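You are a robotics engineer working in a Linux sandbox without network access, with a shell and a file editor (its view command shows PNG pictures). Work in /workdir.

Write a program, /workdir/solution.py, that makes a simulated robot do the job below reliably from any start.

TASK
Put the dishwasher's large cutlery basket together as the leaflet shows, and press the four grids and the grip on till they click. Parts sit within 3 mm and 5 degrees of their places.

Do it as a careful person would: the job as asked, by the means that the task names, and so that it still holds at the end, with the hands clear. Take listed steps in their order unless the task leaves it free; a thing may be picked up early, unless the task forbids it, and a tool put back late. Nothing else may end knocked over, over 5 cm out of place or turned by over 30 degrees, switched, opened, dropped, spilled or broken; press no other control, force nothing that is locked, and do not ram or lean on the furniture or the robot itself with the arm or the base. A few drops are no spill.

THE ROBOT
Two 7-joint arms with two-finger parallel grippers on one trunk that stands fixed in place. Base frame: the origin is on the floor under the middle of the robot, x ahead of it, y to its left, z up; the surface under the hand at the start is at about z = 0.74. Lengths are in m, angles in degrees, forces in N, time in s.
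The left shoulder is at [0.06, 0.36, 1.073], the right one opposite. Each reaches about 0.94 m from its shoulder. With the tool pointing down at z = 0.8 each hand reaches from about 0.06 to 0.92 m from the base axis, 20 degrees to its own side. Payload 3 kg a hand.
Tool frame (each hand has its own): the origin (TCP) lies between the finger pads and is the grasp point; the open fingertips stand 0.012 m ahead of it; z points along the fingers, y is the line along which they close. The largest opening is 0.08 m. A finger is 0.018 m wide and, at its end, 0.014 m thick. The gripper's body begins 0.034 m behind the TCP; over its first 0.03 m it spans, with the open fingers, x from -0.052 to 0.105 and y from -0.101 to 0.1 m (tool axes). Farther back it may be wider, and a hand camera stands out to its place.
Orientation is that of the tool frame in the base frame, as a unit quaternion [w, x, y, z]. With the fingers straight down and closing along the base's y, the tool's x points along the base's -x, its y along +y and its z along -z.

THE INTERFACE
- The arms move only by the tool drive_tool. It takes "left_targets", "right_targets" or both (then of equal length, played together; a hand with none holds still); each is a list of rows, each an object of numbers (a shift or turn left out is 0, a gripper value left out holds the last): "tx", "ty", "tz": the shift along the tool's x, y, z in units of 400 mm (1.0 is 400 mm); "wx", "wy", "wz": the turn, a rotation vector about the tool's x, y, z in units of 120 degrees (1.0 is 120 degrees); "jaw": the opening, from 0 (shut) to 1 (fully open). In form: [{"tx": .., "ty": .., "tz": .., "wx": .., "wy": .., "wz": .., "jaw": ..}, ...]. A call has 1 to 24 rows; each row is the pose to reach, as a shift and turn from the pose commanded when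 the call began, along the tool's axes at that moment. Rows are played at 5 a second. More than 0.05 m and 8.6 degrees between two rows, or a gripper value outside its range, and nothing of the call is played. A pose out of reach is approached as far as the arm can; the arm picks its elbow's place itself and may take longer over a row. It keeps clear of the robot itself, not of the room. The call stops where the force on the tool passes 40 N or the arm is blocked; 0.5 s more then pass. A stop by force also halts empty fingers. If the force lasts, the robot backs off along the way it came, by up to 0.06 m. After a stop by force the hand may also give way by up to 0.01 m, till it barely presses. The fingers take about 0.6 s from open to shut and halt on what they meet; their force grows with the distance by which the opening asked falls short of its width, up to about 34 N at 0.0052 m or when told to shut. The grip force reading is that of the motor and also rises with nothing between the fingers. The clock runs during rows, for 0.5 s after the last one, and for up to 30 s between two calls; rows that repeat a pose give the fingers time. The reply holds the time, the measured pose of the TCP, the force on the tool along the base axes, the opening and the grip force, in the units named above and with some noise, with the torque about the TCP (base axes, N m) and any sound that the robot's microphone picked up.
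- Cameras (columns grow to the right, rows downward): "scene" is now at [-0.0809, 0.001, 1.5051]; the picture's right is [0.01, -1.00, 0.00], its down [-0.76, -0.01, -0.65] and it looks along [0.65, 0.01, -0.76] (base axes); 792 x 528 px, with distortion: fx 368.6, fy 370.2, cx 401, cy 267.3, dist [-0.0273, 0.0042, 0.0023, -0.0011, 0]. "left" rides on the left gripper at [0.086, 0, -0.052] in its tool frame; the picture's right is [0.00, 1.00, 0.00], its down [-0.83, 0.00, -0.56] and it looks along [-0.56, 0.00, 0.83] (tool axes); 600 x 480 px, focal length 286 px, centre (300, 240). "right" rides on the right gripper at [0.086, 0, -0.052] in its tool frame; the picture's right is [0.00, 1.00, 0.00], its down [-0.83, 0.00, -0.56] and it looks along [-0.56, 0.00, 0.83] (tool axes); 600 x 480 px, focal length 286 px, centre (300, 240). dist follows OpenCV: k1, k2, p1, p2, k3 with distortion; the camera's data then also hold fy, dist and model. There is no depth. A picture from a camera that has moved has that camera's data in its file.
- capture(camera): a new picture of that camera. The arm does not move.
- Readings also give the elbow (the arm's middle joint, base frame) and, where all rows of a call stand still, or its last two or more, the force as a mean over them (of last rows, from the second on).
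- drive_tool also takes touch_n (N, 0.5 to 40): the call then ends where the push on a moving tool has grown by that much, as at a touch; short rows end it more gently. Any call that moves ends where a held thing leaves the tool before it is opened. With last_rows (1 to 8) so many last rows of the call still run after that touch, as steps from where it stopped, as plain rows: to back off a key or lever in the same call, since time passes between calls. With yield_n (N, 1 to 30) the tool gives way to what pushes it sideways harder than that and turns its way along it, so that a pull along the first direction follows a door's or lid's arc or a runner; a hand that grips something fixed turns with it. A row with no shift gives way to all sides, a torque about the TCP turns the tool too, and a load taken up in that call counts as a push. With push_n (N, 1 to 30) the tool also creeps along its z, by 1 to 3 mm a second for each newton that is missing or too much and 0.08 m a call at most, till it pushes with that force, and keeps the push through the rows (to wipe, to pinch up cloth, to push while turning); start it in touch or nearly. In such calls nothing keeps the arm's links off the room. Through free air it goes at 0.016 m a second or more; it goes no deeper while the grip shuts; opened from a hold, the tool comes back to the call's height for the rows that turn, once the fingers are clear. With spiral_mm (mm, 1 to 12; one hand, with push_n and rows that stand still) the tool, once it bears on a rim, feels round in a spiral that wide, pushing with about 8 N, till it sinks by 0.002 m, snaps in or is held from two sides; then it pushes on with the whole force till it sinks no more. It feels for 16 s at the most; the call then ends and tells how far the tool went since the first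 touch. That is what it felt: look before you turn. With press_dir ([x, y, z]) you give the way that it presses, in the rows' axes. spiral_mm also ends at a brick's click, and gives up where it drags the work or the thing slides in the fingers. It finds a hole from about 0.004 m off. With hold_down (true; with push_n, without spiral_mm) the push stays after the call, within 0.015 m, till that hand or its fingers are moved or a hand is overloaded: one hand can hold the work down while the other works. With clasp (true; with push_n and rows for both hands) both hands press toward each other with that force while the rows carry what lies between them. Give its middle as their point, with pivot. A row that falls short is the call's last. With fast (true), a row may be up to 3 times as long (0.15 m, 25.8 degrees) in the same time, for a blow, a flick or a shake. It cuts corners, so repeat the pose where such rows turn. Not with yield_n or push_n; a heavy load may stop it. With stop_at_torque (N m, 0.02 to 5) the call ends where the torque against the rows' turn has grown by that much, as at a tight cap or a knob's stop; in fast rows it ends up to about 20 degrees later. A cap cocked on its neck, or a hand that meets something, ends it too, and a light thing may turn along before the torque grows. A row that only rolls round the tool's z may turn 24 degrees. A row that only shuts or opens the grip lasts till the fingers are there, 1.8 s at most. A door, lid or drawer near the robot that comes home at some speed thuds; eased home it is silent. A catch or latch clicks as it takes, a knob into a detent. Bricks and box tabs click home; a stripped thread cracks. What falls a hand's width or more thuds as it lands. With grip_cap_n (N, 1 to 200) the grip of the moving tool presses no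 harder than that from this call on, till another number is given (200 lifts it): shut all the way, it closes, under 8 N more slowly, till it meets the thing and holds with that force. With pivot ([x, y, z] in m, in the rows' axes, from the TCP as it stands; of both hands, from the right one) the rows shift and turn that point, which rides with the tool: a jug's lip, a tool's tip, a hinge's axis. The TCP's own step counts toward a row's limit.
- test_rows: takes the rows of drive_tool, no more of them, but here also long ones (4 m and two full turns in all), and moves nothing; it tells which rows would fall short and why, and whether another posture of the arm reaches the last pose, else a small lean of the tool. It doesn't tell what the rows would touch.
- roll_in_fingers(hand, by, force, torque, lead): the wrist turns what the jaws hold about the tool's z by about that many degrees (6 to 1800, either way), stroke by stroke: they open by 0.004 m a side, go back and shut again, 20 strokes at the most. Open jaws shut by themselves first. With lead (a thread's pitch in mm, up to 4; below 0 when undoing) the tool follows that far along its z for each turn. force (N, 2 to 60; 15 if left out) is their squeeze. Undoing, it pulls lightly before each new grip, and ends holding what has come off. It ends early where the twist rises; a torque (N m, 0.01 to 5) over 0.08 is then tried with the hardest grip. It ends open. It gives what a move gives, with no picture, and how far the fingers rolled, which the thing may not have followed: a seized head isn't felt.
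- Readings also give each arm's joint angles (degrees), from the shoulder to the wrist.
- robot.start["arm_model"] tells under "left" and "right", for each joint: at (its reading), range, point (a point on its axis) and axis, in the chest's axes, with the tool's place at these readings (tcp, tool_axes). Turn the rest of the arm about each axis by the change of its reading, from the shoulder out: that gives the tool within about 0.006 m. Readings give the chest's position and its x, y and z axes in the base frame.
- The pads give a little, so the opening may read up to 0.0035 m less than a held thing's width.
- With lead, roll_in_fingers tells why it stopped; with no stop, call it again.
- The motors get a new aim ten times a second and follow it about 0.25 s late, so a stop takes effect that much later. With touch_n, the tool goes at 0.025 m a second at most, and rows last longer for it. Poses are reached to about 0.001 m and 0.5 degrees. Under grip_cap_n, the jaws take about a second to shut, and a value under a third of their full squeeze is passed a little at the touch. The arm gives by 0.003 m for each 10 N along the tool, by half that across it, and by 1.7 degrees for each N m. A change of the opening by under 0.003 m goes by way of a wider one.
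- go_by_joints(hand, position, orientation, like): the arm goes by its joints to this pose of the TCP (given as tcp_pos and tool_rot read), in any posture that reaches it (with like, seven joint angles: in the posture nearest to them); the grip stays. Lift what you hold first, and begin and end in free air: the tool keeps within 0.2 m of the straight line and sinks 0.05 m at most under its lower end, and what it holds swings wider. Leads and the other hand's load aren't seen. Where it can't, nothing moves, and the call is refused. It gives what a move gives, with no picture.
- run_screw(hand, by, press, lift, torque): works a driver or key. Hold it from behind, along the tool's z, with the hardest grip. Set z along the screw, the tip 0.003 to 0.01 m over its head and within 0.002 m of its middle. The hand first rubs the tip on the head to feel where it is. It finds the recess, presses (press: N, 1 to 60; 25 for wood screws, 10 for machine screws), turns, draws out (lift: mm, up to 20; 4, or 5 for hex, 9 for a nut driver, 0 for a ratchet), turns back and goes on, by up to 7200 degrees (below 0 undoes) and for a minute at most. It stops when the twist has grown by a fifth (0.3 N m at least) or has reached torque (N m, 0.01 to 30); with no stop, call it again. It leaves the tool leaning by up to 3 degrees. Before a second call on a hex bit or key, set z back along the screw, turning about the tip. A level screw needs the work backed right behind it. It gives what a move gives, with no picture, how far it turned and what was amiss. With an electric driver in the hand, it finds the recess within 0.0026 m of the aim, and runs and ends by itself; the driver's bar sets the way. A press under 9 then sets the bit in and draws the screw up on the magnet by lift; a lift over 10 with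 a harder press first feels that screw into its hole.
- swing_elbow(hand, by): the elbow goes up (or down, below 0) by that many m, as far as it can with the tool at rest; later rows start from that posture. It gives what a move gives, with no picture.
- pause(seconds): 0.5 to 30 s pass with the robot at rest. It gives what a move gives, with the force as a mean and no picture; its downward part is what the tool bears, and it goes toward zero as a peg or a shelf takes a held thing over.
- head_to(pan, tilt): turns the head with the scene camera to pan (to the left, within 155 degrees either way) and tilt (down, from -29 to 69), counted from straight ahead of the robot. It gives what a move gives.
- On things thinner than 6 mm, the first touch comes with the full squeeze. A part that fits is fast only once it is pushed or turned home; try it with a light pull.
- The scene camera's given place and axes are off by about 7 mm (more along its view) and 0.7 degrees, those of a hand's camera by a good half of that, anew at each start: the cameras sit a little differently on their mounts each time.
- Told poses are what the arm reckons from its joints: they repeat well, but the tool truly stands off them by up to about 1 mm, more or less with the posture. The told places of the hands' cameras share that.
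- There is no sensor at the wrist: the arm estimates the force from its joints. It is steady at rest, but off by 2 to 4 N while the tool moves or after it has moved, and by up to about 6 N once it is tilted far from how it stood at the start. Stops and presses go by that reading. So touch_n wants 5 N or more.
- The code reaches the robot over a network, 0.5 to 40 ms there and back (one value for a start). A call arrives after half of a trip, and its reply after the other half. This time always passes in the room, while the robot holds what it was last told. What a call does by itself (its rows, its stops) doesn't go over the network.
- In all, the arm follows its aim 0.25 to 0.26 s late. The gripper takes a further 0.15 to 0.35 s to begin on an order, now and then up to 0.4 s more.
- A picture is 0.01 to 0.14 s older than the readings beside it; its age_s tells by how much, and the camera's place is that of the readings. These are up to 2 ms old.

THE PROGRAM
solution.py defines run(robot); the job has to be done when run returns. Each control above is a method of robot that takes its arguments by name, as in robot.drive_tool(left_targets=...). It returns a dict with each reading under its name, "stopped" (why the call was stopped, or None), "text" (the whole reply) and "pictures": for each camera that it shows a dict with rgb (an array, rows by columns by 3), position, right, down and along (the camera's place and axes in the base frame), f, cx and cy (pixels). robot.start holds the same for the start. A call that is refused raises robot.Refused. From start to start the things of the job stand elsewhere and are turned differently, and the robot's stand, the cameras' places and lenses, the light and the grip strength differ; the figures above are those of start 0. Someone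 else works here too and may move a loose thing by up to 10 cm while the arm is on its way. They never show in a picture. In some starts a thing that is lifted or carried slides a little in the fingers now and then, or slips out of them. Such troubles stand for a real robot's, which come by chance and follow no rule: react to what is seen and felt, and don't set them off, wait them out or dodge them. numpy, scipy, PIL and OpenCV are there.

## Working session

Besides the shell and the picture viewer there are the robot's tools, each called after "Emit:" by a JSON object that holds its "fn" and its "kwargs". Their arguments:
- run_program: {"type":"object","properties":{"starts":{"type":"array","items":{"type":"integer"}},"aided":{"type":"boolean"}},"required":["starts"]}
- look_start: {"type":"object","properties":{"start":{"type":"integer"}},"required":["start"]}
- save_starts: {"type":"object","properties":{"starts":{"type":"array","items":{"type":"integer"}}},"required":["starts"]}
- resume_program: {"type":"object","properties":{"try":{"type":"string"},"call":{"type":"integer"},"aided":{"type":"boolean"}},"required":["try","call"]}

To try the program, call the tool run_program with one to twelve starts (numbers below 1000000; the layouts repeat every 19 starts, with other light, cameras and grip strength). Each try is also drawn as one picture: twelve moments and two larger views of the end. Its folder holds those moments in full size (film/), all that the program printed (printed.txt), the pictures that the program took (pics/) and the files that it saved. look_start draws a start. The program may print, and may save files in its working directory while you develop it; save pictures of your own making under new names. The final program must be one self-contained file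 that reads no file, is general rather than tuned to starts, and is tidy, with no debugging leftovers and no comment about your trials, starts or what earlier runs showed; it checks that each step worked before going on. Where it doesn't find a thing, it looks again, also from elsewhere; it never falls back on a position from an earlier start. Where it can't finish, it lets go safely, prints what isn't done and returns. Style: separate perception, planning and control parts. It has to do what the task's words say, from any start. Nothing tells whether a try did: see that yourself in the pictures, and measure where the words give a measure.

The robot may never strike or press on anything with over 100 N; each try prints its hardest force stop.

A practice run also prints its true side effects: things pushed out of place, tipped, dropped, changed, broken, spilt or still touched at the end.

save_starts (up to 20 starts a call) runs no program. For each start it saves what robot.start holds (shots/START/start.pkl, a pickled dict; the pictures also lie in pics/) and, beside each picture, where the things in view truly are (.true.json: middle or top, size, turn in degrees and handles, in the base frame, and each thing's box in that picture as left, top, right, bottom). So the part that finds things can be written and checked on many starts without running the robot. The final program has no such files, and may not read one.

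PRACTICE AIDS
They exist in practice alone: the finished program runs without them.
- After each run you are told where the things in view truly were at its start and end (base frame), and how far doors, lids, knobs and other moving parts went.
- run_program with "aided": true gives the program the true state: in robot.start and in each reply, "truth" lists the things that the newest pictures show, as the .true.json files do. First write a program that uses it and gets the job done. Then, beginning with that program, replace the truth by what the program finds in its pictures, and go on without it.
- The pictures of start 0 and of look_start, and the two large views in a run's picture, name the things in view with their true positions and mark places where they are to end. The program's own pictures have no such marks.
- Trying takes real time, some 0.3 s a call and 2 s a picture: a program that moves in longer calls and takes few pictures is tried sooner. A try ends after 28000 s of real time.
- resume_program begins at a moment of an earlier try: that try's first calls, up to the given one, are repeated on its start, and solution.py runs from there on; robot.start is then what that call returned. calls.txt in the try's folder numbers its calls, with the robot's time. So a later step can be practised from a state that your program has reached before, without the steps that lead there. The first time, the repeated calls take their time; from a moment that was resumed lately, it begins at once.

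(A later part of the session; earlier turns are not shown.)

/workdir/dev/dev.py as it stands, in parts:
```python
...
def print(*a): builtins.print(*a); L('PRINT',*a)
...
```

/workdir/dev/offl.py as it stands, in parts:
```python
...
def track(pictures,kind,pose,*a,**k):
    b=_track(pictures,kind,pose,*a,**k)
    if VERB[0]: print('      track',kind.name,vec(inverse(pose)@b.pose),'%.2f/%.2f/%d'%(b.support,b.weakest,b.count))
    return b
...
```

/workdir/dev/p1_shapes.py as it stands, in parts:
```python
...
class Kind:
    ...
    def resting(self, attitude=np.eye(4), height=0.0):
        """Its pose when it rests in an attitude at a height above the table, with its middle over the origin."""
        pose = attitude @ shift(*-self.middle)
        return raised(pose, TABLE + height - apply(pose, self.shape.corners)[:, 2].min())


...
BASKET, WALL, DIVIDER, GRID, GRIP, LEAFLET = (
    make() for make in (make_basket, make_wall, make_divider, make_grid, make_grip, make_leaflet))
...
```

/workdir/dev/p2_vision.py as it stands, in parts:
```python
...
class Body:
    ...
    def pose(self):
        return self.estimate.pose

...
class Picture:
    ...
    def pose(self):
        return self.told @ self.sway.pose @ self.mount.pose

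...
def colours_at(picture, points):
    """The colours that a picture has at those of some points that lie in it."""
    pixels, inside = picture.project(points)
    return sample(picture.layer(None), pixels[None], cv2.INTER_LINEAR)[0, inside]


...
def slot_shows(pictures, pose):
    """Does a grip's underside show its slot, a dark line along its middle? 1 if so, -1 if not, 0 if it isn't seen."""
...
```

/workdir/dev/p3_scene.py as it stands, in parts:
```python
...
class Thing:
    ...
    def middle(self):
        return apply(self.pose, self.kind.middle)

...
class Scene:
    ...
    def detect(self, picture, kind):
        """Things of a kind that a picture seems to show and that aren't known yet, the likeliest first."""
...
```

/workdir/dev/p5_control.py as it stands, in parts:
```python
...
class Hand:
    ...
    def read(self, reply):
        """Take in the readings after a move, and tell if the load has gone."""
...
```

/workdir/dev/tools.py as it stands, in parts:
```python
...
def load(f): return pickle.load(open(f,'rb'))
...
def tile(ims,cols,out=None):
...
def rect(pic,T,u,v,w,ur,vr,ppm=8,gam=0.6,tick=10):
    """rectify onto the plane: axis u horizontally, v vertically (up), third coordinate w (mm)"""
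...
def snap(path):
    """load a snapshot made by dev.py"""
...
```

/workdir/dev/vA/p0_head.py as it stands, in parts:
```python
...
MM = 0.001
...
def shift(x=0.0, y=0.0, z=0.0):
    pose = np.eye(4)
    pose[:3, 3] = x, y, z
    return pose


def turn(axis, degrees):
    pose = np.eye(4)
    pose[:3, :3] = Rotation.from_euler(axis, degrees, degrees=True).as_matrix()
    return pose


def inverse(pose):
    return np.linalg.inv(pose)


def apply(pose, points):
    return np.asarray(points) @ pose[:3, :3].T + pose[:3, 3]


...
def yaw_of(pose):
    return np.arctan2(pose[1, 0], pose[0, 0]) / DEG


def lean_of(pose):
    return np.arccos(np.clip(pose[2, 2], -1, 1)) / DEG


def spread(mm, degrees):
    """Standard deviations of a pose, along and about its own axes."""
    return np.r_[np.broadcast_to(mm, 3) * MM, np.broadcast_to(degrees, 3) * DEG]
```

View /workdir/pics/a.png

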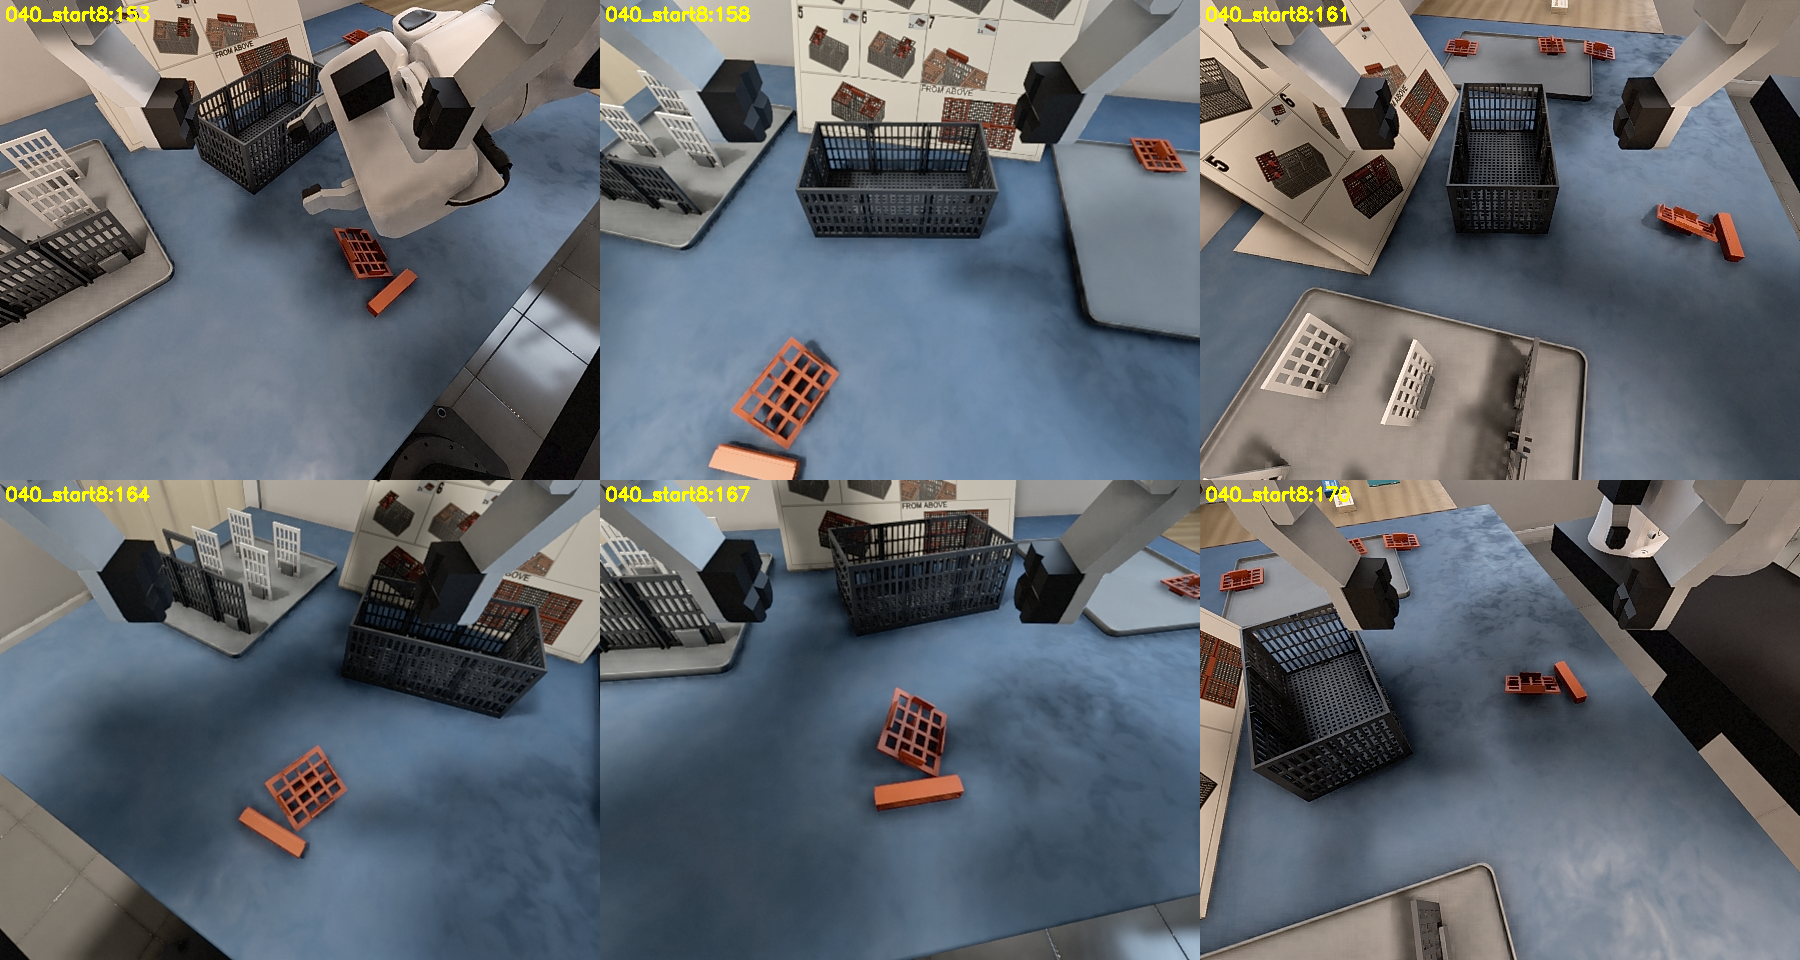

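```bash
cd /workdir/dev; cat p2_vision.py
```

```text
# ======================================================================================
# Perception: fitting the models' edges to pictures
# ======================================================================================

TONES = {"orange": (1, -0.5, -0.5), "dark": (0, -0.3, -0.7), "white": (0.6, 0.4, 0)}
CONTRAST = {"orange": 35.0, "dark": 18.0, "white": 30.0, "busy": 13.0, None: 25.0}
PATCH = 20      # pixels; over so small a patch a part stands out from its background in one way


class Estimate:
    """A pose that a fit may adjust, held by a prior."""

    def __init__(self, pose, sigma=None):
        self.pose = self.prior = pose
        self.sigma = sigma
        self.error = sigma      # standard deviations after a fit


class Body:
    """A shape that rides on an estimate. If that has no sigma, it only hides what lies behind it."""

    def __init__(self, shape, estimate):
        self.shape, self.estimate = shape, estimate
        self.support = 0.0      # share of its visible edge points that the pictures bear out
        self.weakest = 0.0      # that share in the picture that agrees least
        self.count = 0          # their number

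    @property
    def pose(self):
        return self.estimate.pose

    @property
    def merit(self):
        return self.support * self.count

    def carrying(self, riders):
        """Bodies for kinds of thing that are fixed to this one, in its frame. Their edges count with its own."""
        return [Body(kind.shape, self.estimate) for kind in riders]


class Picture:
    """A camera picture with its told pose, the camera's mounting error and the arm's own."""

    def __init__(self, data, mount, blinds=()):
        self.rgb = data["rgb"]
        self.focal = np.array([data["f"], data.get("fy", data["f"])])
        self.centre = np.array([data["cx"], data["cy"]]) - 0.5
        self.dist = np.asarray(data.get("dist", np.zeros(5)), float)
        self.told = shift(*data["position"])
        axes = np.c_[data["right"], data["down"], data["along"]]
        self.told[:3, :3] = Rotation.from_matrix(axes).as_matrix()
        self.mount = mount
        self.sway = Estimate(np.eye(4))
        self.blinds = list(blinds)
        self._layers = {}

    @property
    def pose(self):
        return self.told @ self.sway.pose @ self.mount.pose

    def shift_view(self, seen, true):
        """Set the arm's error so that a thing that was seen at one pose shows at another."""
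        self.sway.pose = inverse(self.told) @ true @ inverse(seen) @ self.told @ self.sway.pose

    def project(self, points):
        """Pixels of points in the base frame, and whether they lie in the picture."""
        local = apply(inverse(self.pose), points)
        depth = np.maximum(local[:, 2:], 1e-4)
        flat = local[:, :2] / depth
        if self.dist.any():
            k1, k2, p1, p2, _ = self.dist
            x, y = flat.T
            r2 = np.minimum(x * x + y * y, 3.0)
            gain = 1 + k1 * r2 + k2 * r2 * r2
            flat = np.c_[x * gain + 2 * p1 * x * y + p2 * (r2 + 2 * x * x),
                         y * gain + p1 * (r2 + 2 * y * y) + 2 * p2 * x * y]
        pixels = flat * self.focal + self.centre
        limit = np.array(self.rgb.shape[1::-1]) - 5
        return pixels, (local[:, 2] > 0.01) & np.all((pixels > 4) & (pixels < limit), axis=1)

    def layer(self, tone, blur=0.6):
        """The picture as one channel in which things of that tone are bright; for no tone, in colour."""
        if (tone, blur) not in self._layers:
            mixed = self._busyness() if tone == "busy" else self.rgb.astype(np.float32)
            mixed = mixed @ np.float32(TONES[tone]) if tone in TONES else mixed
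            self._layers[tone, blur] = cv2.GaussianBlur(mixed, (0, 0), blur)
        return self._layers[tone, blur]

    def _busyness(self):
        """From 0 on plain surfaces to 40 on lattices."""
        shade = np.log(self.layer("white") + 20)
        ripple = np.abs(shade - cv2.GaussianBlur(shade, (0, 0), 1.5))
        ripple = cv2.morphologyEx(ripple, cv2.MORPH_CLOSE, np.ones((5, 5)))
        return np.minimum(500 * cv2.morphologyEx(ripple, cv2.MORPH_OPEN, np.ones((7, 7))), 40)


def sample(image, pixels, method=cv2.INTER_CUBIC):
    """Values of an image at an array of sub-pixel places."""
    pixels = pixels.astype(np.float32)
    return cv2.remap(image, pixels[..., 0], pixels[..., 1], method, borderMode=cv2.BORDER_REPLICATE)


def contrasts(picture, tone, pixels, normals, width):
    """The steps in tone or colour across edge points, inward, levelling off at 1."""
    layer, across = picture.layer(tone, max(0.6, round(1.2 * width) / 2 * (width > 1))), normals * max(width, 1.0)
    steps = sample(layer, pixels - across, cv2.INTER_LINEAR) - sample(layer, pixels + across, cv2.INTER_LINEAR)
    steps = steps.reshape(*pixels.shape[:2], -1) / CONTRAST[tone]
    return steps / np.sqrt(1 + np.einsum("snc,snc->sn", steps, steps))[..., None]


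def ray_hits(body, eye, points):
    """For the rays from the eye through the points: is the body met before them, and behind them?"""
    back = inverse(body.pose)
    origin = apply(back, eye).astype(np.float32)
    rays = (apply(back, points) - origin).astype(np.float32)
    slopes = 1 / np.where(np.abs(rays) < 1e-9, np.float32(1e-9), rays)

    def spans(boxes, slopes):
        enter, leave = 0, np.inf
        for axis in range(3):
            low = slopes[:, axis, None] * (boxes[:, 0, axis] - origin[axis])
            high = slopes[:, axis, None] * (boxes[:, 1, axis] - origin[axis])
            enter, leave = np.maximum(enter, np.minimum(low, high)), np.minimum(leave, np.maximum(low, high))
        return enter, enter < leave

    before, behind = np.zeros((2, len(points)), bool)
    near = np.flatnonzero(spans(body.shape.bounds[None].astype(np.float32), slopes)[1])
    enter, hit = spans(body.shape.boxes.astype(np.float32), slopes[near])
    before[near] = np.any(hit & (enter < 1), axis=1)
    behind[near] = np.any(hit & (enter >= 1), axis=1)
    return before, behind


class Outline:
    """The edge points of a body that a picture can show."""

    def __init__(self, picture, body, others):
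        self.picture, self.body = picture, body
        shape, eye = body.shape, picture.pose[:3, 3]
        sight = apply(inverse(body.pose), eye) - shape.points
        sight /= np.linalg.norm(sight, axis=1, keepdims=True)
        facing = np.einsum("nkj,nj->nk", shape.faces, sight)
        rim = facing.min(axis=1) <= 0
        pixels, inside = picture.project(apply(body.pose, shape.points))
        lengthwise = np.abs(np.sum(shape.tangents * sight, axis=1)) > 0.97
        index = np.flatnonzero(inside & (facing.max(axis=1) > 0) & ~lengthwise & (rim | shape.creases))
        probes = apply(body.pose, shape.points[index] + 0.1 * MM * shape.faces[index].sum(axis=1))
        hidden, backed = ray_hits(body, eye, probes)
        for other in itertools.chain(others, picture.blinds):
            if other is not body:
                before, behind = ray_hits(other, eye, probes)
                hidden |= before
                backed |= behind & (other.shape.tone == shape.tone)
        keep = ~hidden & (shape.creases[index] | ~backed)
        self.index, self.free = index[keep], ((rim[index] & ~backed) | (shape.tone == "orange"))[keep]
        self.locate()
        self.room = self._room()
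        sorts = np.c_[self.pixels // PATCH, shape.outward[self.index] * shape.creases[self.index, None], self.free]
        self.patches = np.unique(sorts, axis=0, return_inverse=True)[1].ravel()

    def locate(self):
        """Project the points, with the normals that lead out of the body in the picture."""
        shape, pose = self.body.shape, self.body.pose
        points = shape.points[self.index]
        self.pixels = self.picture.project(apply(pose, points))[0]
        along = self.picture.project(apply(pose, points + MM * shape.tangents[self.index]))[0] - self.pixels
        out = self.picture.project(apply(pose, points + MM * shape.outward[self.index]))[0] - self.pixels
        normals = np.c_[along[:, 1], -along[:, 0]] / np.linalg.norm(along, axis=1, keepdims=True)
        self.normals = normals * np.where(np.sum(normals * out, axis=1) < 0, -1, 1)[:, None]

    def _room(self):
        """How far one may look from each point without meeting a like edge; 0 where edges merge."""
        room = np.where(self.free, np.inf, 2.0)
        if len(room):
            i, j = cKDTree(self.pixels).query_pairs(12, output_type="ndarray").T
            i, j = np.r_[i, j], np.r_[j, i]
            gap = np.abs(np.sum((self.pixels[j] - self.pixels[i]) * self.normals[i], axis=1))
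            alike = np.sum(self.normals[i] * self.normals[j], axis=1)
            rival = (gap > 0.5) & (alike > 0.9) & self.free[j] & self.free[i]
            np.minimum.at(room, i[rival], np.maximum(0.6 * gap[rival], 2.0))
            merged = (gap > 0.3) & (gap < 2.0) & (np.abs(alike) > 0.97) & (self.free[j] | ~self.free[i])
            room[i[merged]] = 0
            firsts = np.unique(self.pixels.round() @ (1, 4096), return_index=True)[1]
            room[np.setdiff1d(np.arange(len(room)), firsts)] = 0        # a pixel counts only once
        return room

    def _patch_sums(self, values):
        sums = np.zeros((len(values), *values.shape[1:]))
        np.add.at(sums, self.patches, values)
        return sums[self.patches]

    def _hues(self, inner, outer):
        """For each point, the mix of colours in which the body is brighter than what lies next to it there.

        An orange part is told by its colour, except where deep shade or glare has taken that away.
        """
        steps = self._patch_sums(contrasts(self.picture, None, self.pixels[None], self.normals, 1.0)[0])
        hues = 0.7 * steps / (np.linalg.norm(steps, axis=1, keepdims=True) + 0.1)
        if self.body.shape.tone == "orange":
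            hues[self._patch_sums((inner - outer) @ TONES["orange"] - 20) > 0] = TONES["orange"]
        return hues

    def match(self, reach):
        """Look along each normal for the edge. Sets where it was found and how much it counts."""
        self.locate()
        self.found, self.weights = self.pixels, np.zeros(len(self.index))
        if not len(self.index):
            return
        steps = np.arange(-reach - 1.0, reach + 1.01, 0.5)
        places = self.pixels[:, None] + steps[None, :, None] * self.normals[:, None]
        colours = sample(self.picture.layer(None), places)
        profile = np.einsum("nsc,nc->ns", colours, self._hues(colours[:, 0], colours[:, -1]))
        slope = profile[:, :-2] - profile[:, 2:]
        left, middle, right = slope[:, :-2], slope[:, 1:-1], slope[:, 2:]
        peaks = (middle >= left) & (middle > right) & (middle > 0)
        merit = np.where(peaks, middle * np.exp(-0.5 * (steps[2:-2] / (0.7 * reach)) ** 2), 0)
        rows, best = np.arange(len(merit)), merit.argmax(axis=1)
        left, middle, right = left[rows, best], middle[rows, best], right[rows, best]
        fine = 0.25 * (left - right) / np.minimum(left - 2 * middle + right, -1e-6)
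        self.found = self.pixels + (steps[2:-2][best] + np.clip(fine, -0.5, 0.5))[:, None] * self.normals
        usable = (merit[rows, best] > 0) & (self.room >= reach)
        self.weights = np.where(usable, np.clip((middle - 1.0) / 5.0, 0, 1), 0)

    def misses(self):
        """Distances in pixels from the projected edges out to the found ones."""
        points = apply(self.body.pose, self.body.shape.points[self.index])
        return np.sum((self.found - self.picture.project(points)[0]) * self.normals, axis=1)

    def slopes(self):
        """How the projected edges move with the body, the camera's mount and the arm's sway."""
        picture, points = self.picture, self.body.shape.points[self.index]
        to_camera = inverse(picture.pose) @ self.body.estimate.pose
        local = apply(to_camera, points)
        gain = self.normals * picture.focal / local[:, 2:]
        pull = np.c_[gain, -np.sum(gain * local[:, :2], axis=1) / local[:, 2]]
        on_body, on_arm = pull @ to_camera[:3, :3], pull @ picture.mount.pose[:3, :3].T
        return [(self.body.estimate, np.c_[on_body, np.cross(points, on_body)]),
                (picture.mount, -np.c_[pull, np.cross(local, pull)]),
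                (picture.sway, -np.c_[on_arm, np.cross(apply(picture.mount.pose, local), on_arm)])]


EDGE_NOISE = 0.6    # pixels; more than the true scatter, as neighbouring points err alike


def fit(pictures, bodies, reaches=(2, 2, 2, 1.5, 1.5)):
    """Adjust every estimate that has a sigma until the bodies' edges meet those in the pictures."""
    fitted = [body for body in bodies if body.estimate.sigma is not None]
    free = [body.estimate for body in fitted] + [e for picture in pictures for e in (picture.sway, picture.mount)]
    slots = {}
    for estimate in free:
        if estimate.sigma is not None and estimate not in slots:
            slots[estimate] = np.arange(6) + 6 * len(slots)
    size = 6 * len(slots) + len(pictures) * len(fitted)
    swell = np.zeros(size - 6 * len(slots))     # the blur makes bright things look larger
    for stage, reach in enumerate(reaches):
        if stage in (0, len(reaches) - 2):
            outlines = [Outline(picture, body, bodies) for picture in pictures for body in fitted]
        for outline in outlines:
            outline.match(reach)
        for _ in range(3):
            normal, push = np.zeros((size, size)), np.zeros(size)
            for number, outline in enumerate(outlines):
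                miss = outline.misses() - swell[number] * outline.free
                weights = outline.weights / (1 + (miss / (0.25 * reach)) ** 2) ** 2 / EDGE_NOISE ** 2
                parts = [(slots[owner], slope) for owner, slope in outline.slopes() if owner in slots]
                parts.append(([6 * len(slots) + number], outline.free[:, None]))
                columns, slope = np.concatenate([p[0] for p in parts]), np.hstack([p[1] for p in parts])
                normal[np.ix_(columns, columns)] += slope.T @ (slope * weights[:, None])
                push[columns] += slope.T @ (miss * weights)
            sigma = np.concatenate([estimate.sigma for estimate in slots] + [np.full(len(swell), 0.3)])
            strain = np.concatenate([to_vector(inverse(e.prior) @ e.pose) for e in slots] + [swell])
            normal += np.diag(sigma ** -2.0)
            step = np.linalg.solve(normal, push - strain / sigma ** 2)
            for estimate, columns in slots.items():
                estimate.pose = estimate.pose @ from_vector(step[columns])
            swell += step[6 * len(slots):]
    errors = np.sqrt(np.diag(np.linalg.inv(normal)))
    for outline, amount in zip(outlines, swell):
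        outline.left_over = outline.misses() - amount * outline.free
        outline.good = (np.abs(outline.left_over) < 0.6) & (outline.weights > 0.2)
    for body in fitted:
        good = [outline.good[outline.room > 0] for outline in outlines if outline.body.estimate is body.estimate]
        body.count = int(sum(map(np.sum, good)))
        body.support = body.count / max(sum(map(len, good)), 1)
        body.weakest = min((each.mean() for each in good if len(each) >= 20), default=0.0)
    for estimate, columns in slots.items():
        estimate.error = errors[columns]
    return outlines


# --------------------------------------------------------------------------------------
# Searching: trying a shape at many places and turns on a level
# --------------------------------------------------------------------------------------

def outline_scores(picture, shape, pose, shifts, step, others, tone):
    """How well a shape's edges show at each of some shifts of a pose, in a tone or in any colours."""
    outline = Outline(picture, Body(shape, Estimate(pose)), others)
    chosen = np.flatnonzero((outline.room > 0) & (outline.free | (tone is None)))
    thinning = 1 + len(chosen) // (250 if tone else 800)
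    chosen = chosen[np.argsort(outline.patches[chosen], kind="stable")][::thinning]
    if len(chosen) < 12:
        return np.zeros(len(shifts))
    to_camera = inverse(picture.pose)
    local = np.float32(apply(to_camera @ pose, shape.points[outline.index[chosen]]))
    width = 0.7 * step * picture.focal[0] / np.linalg.norm(local.mean(axis=0))
    local = local + np.float32(shifts @ to_camera[:3, :3].T)[:, None]
    pixels = local[..., :2] / np.maximum(local[..., 2:], 0.01) * np.float32(picture.focal) + np.float32(picture.centre)
    steps = contrasts(picture, tone, pixels, np.float32(outline.normals[chosen]), width)
    if tone is None:
        patches = np.add.reduceat(steps, np.flatnonzero(np.diff(outline.patches[chosen], prepend=-1)), axis=1)
        steps = np.linalg.norm(patches, axis=2, keepdims=True)
    return steps.sum(axis=(1, 2)) / (len(chosen) + 10)


def scan(picture, shape, pose, frame, radius, step, turns, others=(), tone=None, heights=(0,)):
    """Try a pose's shifts along a frame's axes and turns about its z. Returns the peaks of the score, best first."""
    ticks = np.arange(-radius, radius + step / 2, step)
    grid = np.stack(np.meshgrid(ticks, ticks, heights), axis=-1) @ frame[:3, :3].T
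    results = []
    for angle in turns:
        turned = frame @ turn("z", angle) @ inverse(frame) @ pose
        scores = outline_scores(picture, shape, turned, grid.reshape(-1, 3), step, others, tone).reshape(grid.shape[:3])
        peaks = (scores == maximum_filter(scores, 3)) & (scores > 0)
        results += [(scores[peaks][k], shift(*grid[peaks][k]) @ turned) for k in np.argsort(-scores[peaks])[:2]]
    return sorted(results, key=lambda result: -result[0])


def upright_at(pose):
    """The frame in which a thing on the table shifts and turns."""
    return shift(*pose[:3, 3])


def likely_poses(picture, kind, pose, others, radius, angle, frame, heights):
    """The poses within a radius and an angle of a rough one at which a picture shows the most of a thing."""
    count = int(np.ceil(angle * DEG * np.linalg.norm(np.ptp(kind.hull.bounds, axis=0)) / (5 * MM)))
    peaks = scan(picture, kind.shape, pose, frame, radius, 1.25 * MM, np.linspace(-angle, angle, 2 * count + 1),
                 others, "orange" if kind.clicks else None, heights)
    return distinct([found for _, found in peaks[:20]], 3 * MM, 3)


def fitted_from(pictures, kind, pose, sigma, others, riders=()):
    body = Body(kind.shape, Estimate(pose, sigma))
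    fit(pictures, [body, *body.carrying(riders), *others], (6, 4, 3, 2, 1.5) if kind.clicks else (2, 2, 2, 1.5, 1.5))
    return body


def distinct(poses, distance, angle):
    """The poses that differ from those before them."""
    kept = []
    for pose in poses:
        if all(np.any(np.greater(apart(pose, other), (distance, angle))) for other in kept):
            kept.append(pose)
    return kept


def track(pictures, kind, pose, sigma, others, frame=None, heights=(0,), riders=()):
    """Fit a thing that is either where it was thought to be, or up to some 2 cm and 20 degrees from there."""
    def best():
        return max(bodies, key=lambda body: body.merit * (1.05 if body is bodies[0] else 1.0))

    frame = upright_at(pose) if frame is None else frame
    starts, bodies, covers = [pose], [], Body(kind.shape, Estimate(pose)).carrying(riders)
    for radius, angle in ((7.5 * MM, 4), (20 * MM, 8 if kind is BASKET else 20)):
        for picture in pictures:
            starts += likely_poses(picture, kind, pose, [*others, *covers], radius, angle, frame, heights)[:3]
            for rider in riders:
                starts += likely_poses(picture, rider, pose, others, radius, angle, frame, heights)[:2]
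        starts = distinct(starts, MM, 1)
        bodies += [fitted_from(pictures, kind, start, sigma, others, riders) for start in starts[len(bodies):]]
        heights = ((best().pose - pose)[:3, 3] @ frame[:3, 2],) if len(heights) > 1 else heights
    return best()


def screened(camera, points, hulls):
    """Which points are hidden from a camera's pose behind any of the hulls?"""
    points = np.atleast_2d(points)
    return np.any([ray_hits(hull, camera[:3, 3], points)[0] for hull in hulls] + [np.zeros(len(points))], axis=0)


def search(picture, kind, rest, centres, yaws, radius, count, hulls, tone):
    """The likeliest poses of a thing that rests like `rest` within a radius of any of the centres."""
    results, chosen = [], []
    thin = np.ptp(kind.hull.bounds, axis=0) < 6 * MM      # seen edge-on, a plate looks like any line
    for x, y in centres:
        sight = apply(shift(x, y) @ rest, kind.middle) - picture.pose[:3, 3]
        sight /= np.linalg.norm(sight)
        turns = [yaw for yaw in yaws if np.all(np.abs(sight @ (turn("z", yaw) @ rest)[:3, :3])[thin] > 0.25)]
        results += scan(picture, kind.hull, shift(x, y) @ rest, shift(x, y), radius, 5 * MM, turns, tone=tone)
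    for score, pose in sorted(results, key=lambda result: -result[0]):
        if score < 0.15 or len(chosen) == count:
            break
        if (all(np.linalg.norm((pose - other)[:3, 3]) > 0.02 for other in chosen)
                and not screened(picture.pose, apply(pose, kind.middle), hulls)[0]):
            chosen.append(pose)
    return chosen


def busy_cells(picture, cells, height, hulls):
    """The cells of the table, 0.1 m wide, over which a lattice shows at a height."""
    ticks = np.linspace(-0.045, 0.045, 7)
    spread_out = np.array([(x, y, height) for x in ticks for y in ticks])
    chosen = []
    for cell in cells:
        points = spread_out + np.r_[cell, 0]
        pixels, inside = picture.project(points)
        busy = sample(picture.layer("busy", 3), pixels[None], cv2.INTER_LINEAR)[0] > 13
        if np.any(busy & inside & ~screened(picture.pose, points, hulls)):
            chosen.append(cell)
    return chosen


def is_orange(colours):
    return colours[..., 0] - colours[..., 1] > 0.17 * (colours.sum(axis=-1) + 30)


def colours_at(picture, points):
    """The colours that a picture has at those of some points that lie in it."""
    pixels, inside = picture.project(points)
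    return sample(picture.layer(None), pixels[None], cv2.INTER_LINEAR)[0, inside]


def orange_spots(picture, height):
    """Middles of the orange patches in a picture, taken to lie at a height."""
    mask = cv2.morphologyEx(is_orange(picture.layer(None, 0.8)).astype(np.uint8), cv2.MORPH_CLOSE, np.ones((5, 5)))
    _, _, stats, middles = cv2.connectedComponentsWithStats(mask)
    spots = []
    for area, middle in zip(stats[1:, cv2.CC_STAT_AREA], middles[1:]):
        ray = picture.pose[:3, :3] @ np.r_[(middle - picture.centre) / picture.focal, 1]
        depth = (height - picture.pose[2, 3]) / min(ray[2], -0.01)
        if area * (depth / picture.focal[0]) ** 2 > 2e-4 and depth < 1.2:
            spots.append((picture.pose[:3, 3] + depth * ray)[:2])
    return spots



def slot_shows(pictures, pose):
    """Does a grip's underside show its slot, a dark line along its middle? 1 if so, -1 if not, 0 if it isn't seen."""
    def redness(picture, across):
        line = np.linspace((-0.024, across, 0), (0.024, across, 0), 17)
        return np.median(colours_at(picture, apply(pose, line))[:, 0])

    def facing(picture):
        eye = apply(inverse(pose), picture.pose[:3, 3])
        return -eye[2] / np.linalg.norm(eye) * picture.project([pose[:3, 3]])[1][0]

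    picture = max(pictures, key=facing)
    if facing(picture) < 0.35:
        return 0
    rims = min(redness(picture, across) for across in (-4.8 * MM, 4.8 * MM))
    darkest = min(redness(picture, across) for across in (-1.5 * MM, 0, 1.5 * MM))
    return 1 if darkest < 0.8 * rims else -1
```

```bash
cd /workdir/dev; cat offl.py | head -60; grep -n "def snap" -A14 tools.py offl.py; cat > t_d4.py <<'E'
exec(open('/workdir/dev/offl.py').read())
VERB[0]=False
def d(t): return '%s %s yaw %.0f lean %.0f'%(t.kind.name,np.round(t.middle*1000),yaw_of(t.pose),lean_of(t.pose))
for n in (153,158,161,164,170):
    _,S,p,k=snap('040_start8/s%03d'%n)
    if n==153: print([ (o['name'],o['centre'],o.get('tilt')) for o in load('/workdir/runs/040_start8/truth153.pkl') if 'gri' in o['name']], [d(x) for x in S.loose])
    t=time.time(); r=S.detect(p,k); print(n,'%.0fs'%(time.time()-t),[d(x) for x in r],flush=True)
    S.loose=[x for x in S.loose if x.kind is not GRIP]
    r=S.detect(p,k); print('   no grip',[d(x) for x in r],flush=True)
E
python3 t_d4.py
```

```text
# offline replay of pictures from runs without the harness
exec(open('/workdir/dev/tools.py').read())
import json
_track=track; VERB=[True]
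def track(pictures,kind,pose,*a,**k):
    b=_track(pictures,kind,pose,*a,**k)
    if VERB[0]: print('      track',kind.name,vec(inverse(pose)@b.pose),'%.2f/%.2f/%d'%(b.support,b.weakest,b.count))
    return b
_fit=fit; last=[]
def fit(p,b,*a):
    o=_fit(p,b,*a); last[:]=[x for x in b if x.estimate.sigma is not None]; return o
class Run:
    def __init__(s,name):
        s.d='/workdir/runs/%s/pics/'%name; s.mount={k:Estimate(np.eye(4)) for k in SIDES}; cache='/tmp/cal_%s.pkl'%name
        if not os.path.exists(cache):
            VERB[0]=False; S=Scene(); names=sorted(os.path.basename(f)[:-4] for f in glob.glob(s.d+'*.png'))[4:]
            S.measure_basket(s.pic(names[0])[0],anywhere=True)
            for side in ('right','left'):
                ns=[n for n in names[1:9] if side in n][:4]
                print(ns,S.calibrate(s.mount[side],[s.pic(n)[0] for n in ns]),vec(s.mount[side].pose))
            pickle.dump(({k:(m.pose,m.error) for k,m in s.mount.items()},S.basket.pose),open(cache,'wb')); VERB[0]=True
        m,s.basket=load(cache)
        for k in m: s.mount[k].pose,s.mount[k].error=m[k]
    def pic(s,n):
        j=json.load(open(s.d+n+'.json')); j['rgb']=np.ascontiguousarray(cv2.imread(s.d+n+'.png')[...,::-1]); p=Picture(j,s.mount[n[4:]]); t=p.told@inverse(CAMERA)
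        p.blinds=[Body(fingers(.08),Estimate(t)),Body(KNUCKLES,Estimate(t))]; return p,t
    def pair(s,own,obs,gap):
        (a,ta),(b,tb)=s.pic(own),s.pic(obs)
        for p,t,g,t2,g2 in ((a,ta,gap,tb,.08),(b,tb,.08,ta,gap)):
            p.blinds=[Body(x,Estimate(q)) for x,q in ((fingers(g),t),(KNUCKLES,t),(fingers(g2),t2),(PALM,t2))]
        return [a,b],ta
    def scene(s,n,flip=0):
        S=Scene(); S.basket=Thing(BASKET,s.basket@turn('z',180*flip)); S.fitted=STEPS[:n]; return S
def q(): return ['%.2f/%.2f/%d'%(x.support,x.weakest,x.count) for x in last]
tools.py:87:def snap(path):
tools.py-88-    """load a snapshot made by dev.py"""
tools.py-89-    path=path if path.startswith('/') else glob.glob('/workdir/runs/'+path+'*')[0]
tools.py-90-    d=os.path.dirname(path); seen={}
tools.py-91-    def un(o):
tools.py-92-        if not isinstance(o,tuple): return o
tools.py-93-        t,v=o
tools.py-94-        if t=='G': return eval(v)
tools.py-95-        if t=='rgb': return np.ascontiguousarray(cv2.imread(d+'/c'+v+'.png')[...,::-1])
tools.py-96-        if t=='set': return {un(x) for x in v}
tools.py-97-        if t=='list': return [un(x) for x in v]
tools.py-98-        if t=='dict': return {k:un(x) for k,x in v.items()}
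tools.py-99-        if v.get('_id') in seen: return seen[v['_id']]
tools.py-100-        x=object.__new__(globals()[t])
tools.py-101-        if '_id' in v: seen[v['_id']]=x
[('spoon grid', [0.868, -0.467, 0.758], 2), ('spoon grid', [0.439, -0.008, 0.752], 152), ('spoon grid', [0.658, -0.521, 0.756], 0), ('spoon grid', [0.544, -0.515, 0.756], 7), ('handle grip', [0.38, -0.001, 0.747], 90)] ['grip [380.   1. 755.] yaw 90 lean 0', 'grid [ 544. -516.  753.] yaw 179 lean 7', 'grid [ 657. -520.  756.] yaw 99 lean 1', 'grid [ 869. -469.  754.] yaw 6 lean 1']
153 7s []
   no grip ['grid [438.  -9. 753.] yaw 159 lean 152']
158 11s []
   no grip ['grid [438. -11. 757.] yaw -22 lean 28']
161 9s []
   no grip ['grid [438.  -9. 754.] yaw 159 lean 152']
164 8s ['grid [434.  10. 777.] yaw 72 lean 110']
   no grip ['grid [438. -11. 757.] yaw -22 lean 29']
170 6s []
   no grip ['grid [438.  -8. 754.] yaw 158 lean 152']
```

```bash
cd /workdir/dev; cat > t_s.py <<'E'
exec(open('/workdir/dev/offl.py').read())
VERB[0]=False
ims=[]
for n in (91,112):
    _,S,g,pics=snap('040_start8/s%03d'%n)
    for roll in (0,90,180,270):
        rest=GRIP.resting(turn('x',roll)); pose=shift(*g.middle[:2])@turn('z',yaw_of(g.pose))@rest
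        b=track(pics,GRIP,pose,spread(3,(0.3,2,2)),[])
        print(n,roll,'%.2f %.2f %d'%(b.support,b.weakest,b.count),np.round(apply(b.pose,GRIP.middle)*1000,1),round(lean_of(b.pose)),slot_shows(pics,b.pose))
        for p in pics:
            eye=apply(inverse(b.pose),p.pose[:3,3]); f=-eye[2]/np.linalg.norm(eye)
            if f>.2:
                print('    facing %.2f dist %.2f'%(f,np.linalg.norm(eye)),[int(np.median(colours_at(p,apply(b.pose,np.linspace((-.024,a*MM,0),(.024,a*MM,0),17)))[:,0])) for a in range(-8,9)])
                ims.append(rect(p,b.pose,0,1,0,(-42,42),(-14,14),ppm=7))
tile(ims,3,'a')
E
python3 t_s.py
```

```text
91 0 0.86 0.79 199 [418.6  -2.4 746.3] 0 0
91 90 0.84 0.81 198 [418.2  -2.7 746.4] 90 -1
    facing 0.54 dist 0.28 [3, 3, 3, 3, 3, 5, 6, 7, 7, 7, 8, 10, 16, 25, 39, 63, 94]
91 180 0.89 0.81 205 [418.7  -2.3 746.3] 180 -1
    facing 0.82 dist 0.27 [112, 155, 198, 217, 222, 223, 223, 223, 223, 222, 223, 223, 220, 217, 223, 220, 190]
    facing 0.82 dist 0.28 [93, 120, 123, 123, 123, 123, 124, 123, 123, 123, 124, 122, 121, 119, 105, 71, 43]
91 270 0.84 0.81 199 [418.2  -2.7 746.4] 90 -1
    facing 0.54 dist 0.27 [192, 165, 129, 96, 69, 53, 46, 43, 42, 40, 39, 38, 35, 33, 30, 26, 23]
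112 0 0.83 0.71 191 [418.4  -2.2 746. ] 0 0
112 90 0.82 0.75 195 [418.3  -2.2 746. ] 90 -1
    facing 0.55 dist 0.28 [3, 3, 4, 4, 5, 5, 4, 4, 3, 3, 4, 5, 9, 15, 28, 49, 80]
112 180 0.83 0.71 192 [418.4  -2.2 746. ] 180 -1
    facing 0.82 dist 0.27 [111, 151, 193, 211, 216, 217, 217, 217, 217, 217, 217, 217, 215, 213, 217, 214, 187]
    facing 0.81 dist 0.28 [79, 109, 116, 117, 117, 116, 116, 117, 117, 117, 116, 115, 115, 112, 102, 71, 44]
112 270 0.81 0.75 193 [418.3  -2.2 746. ] 90 -1
    facing 0.54 dist 0.27 [189, 158, 126, 93, 67, 52, 45, 42, 41, 39, 37, 36, 34, 31, 29, 24, 21]
```

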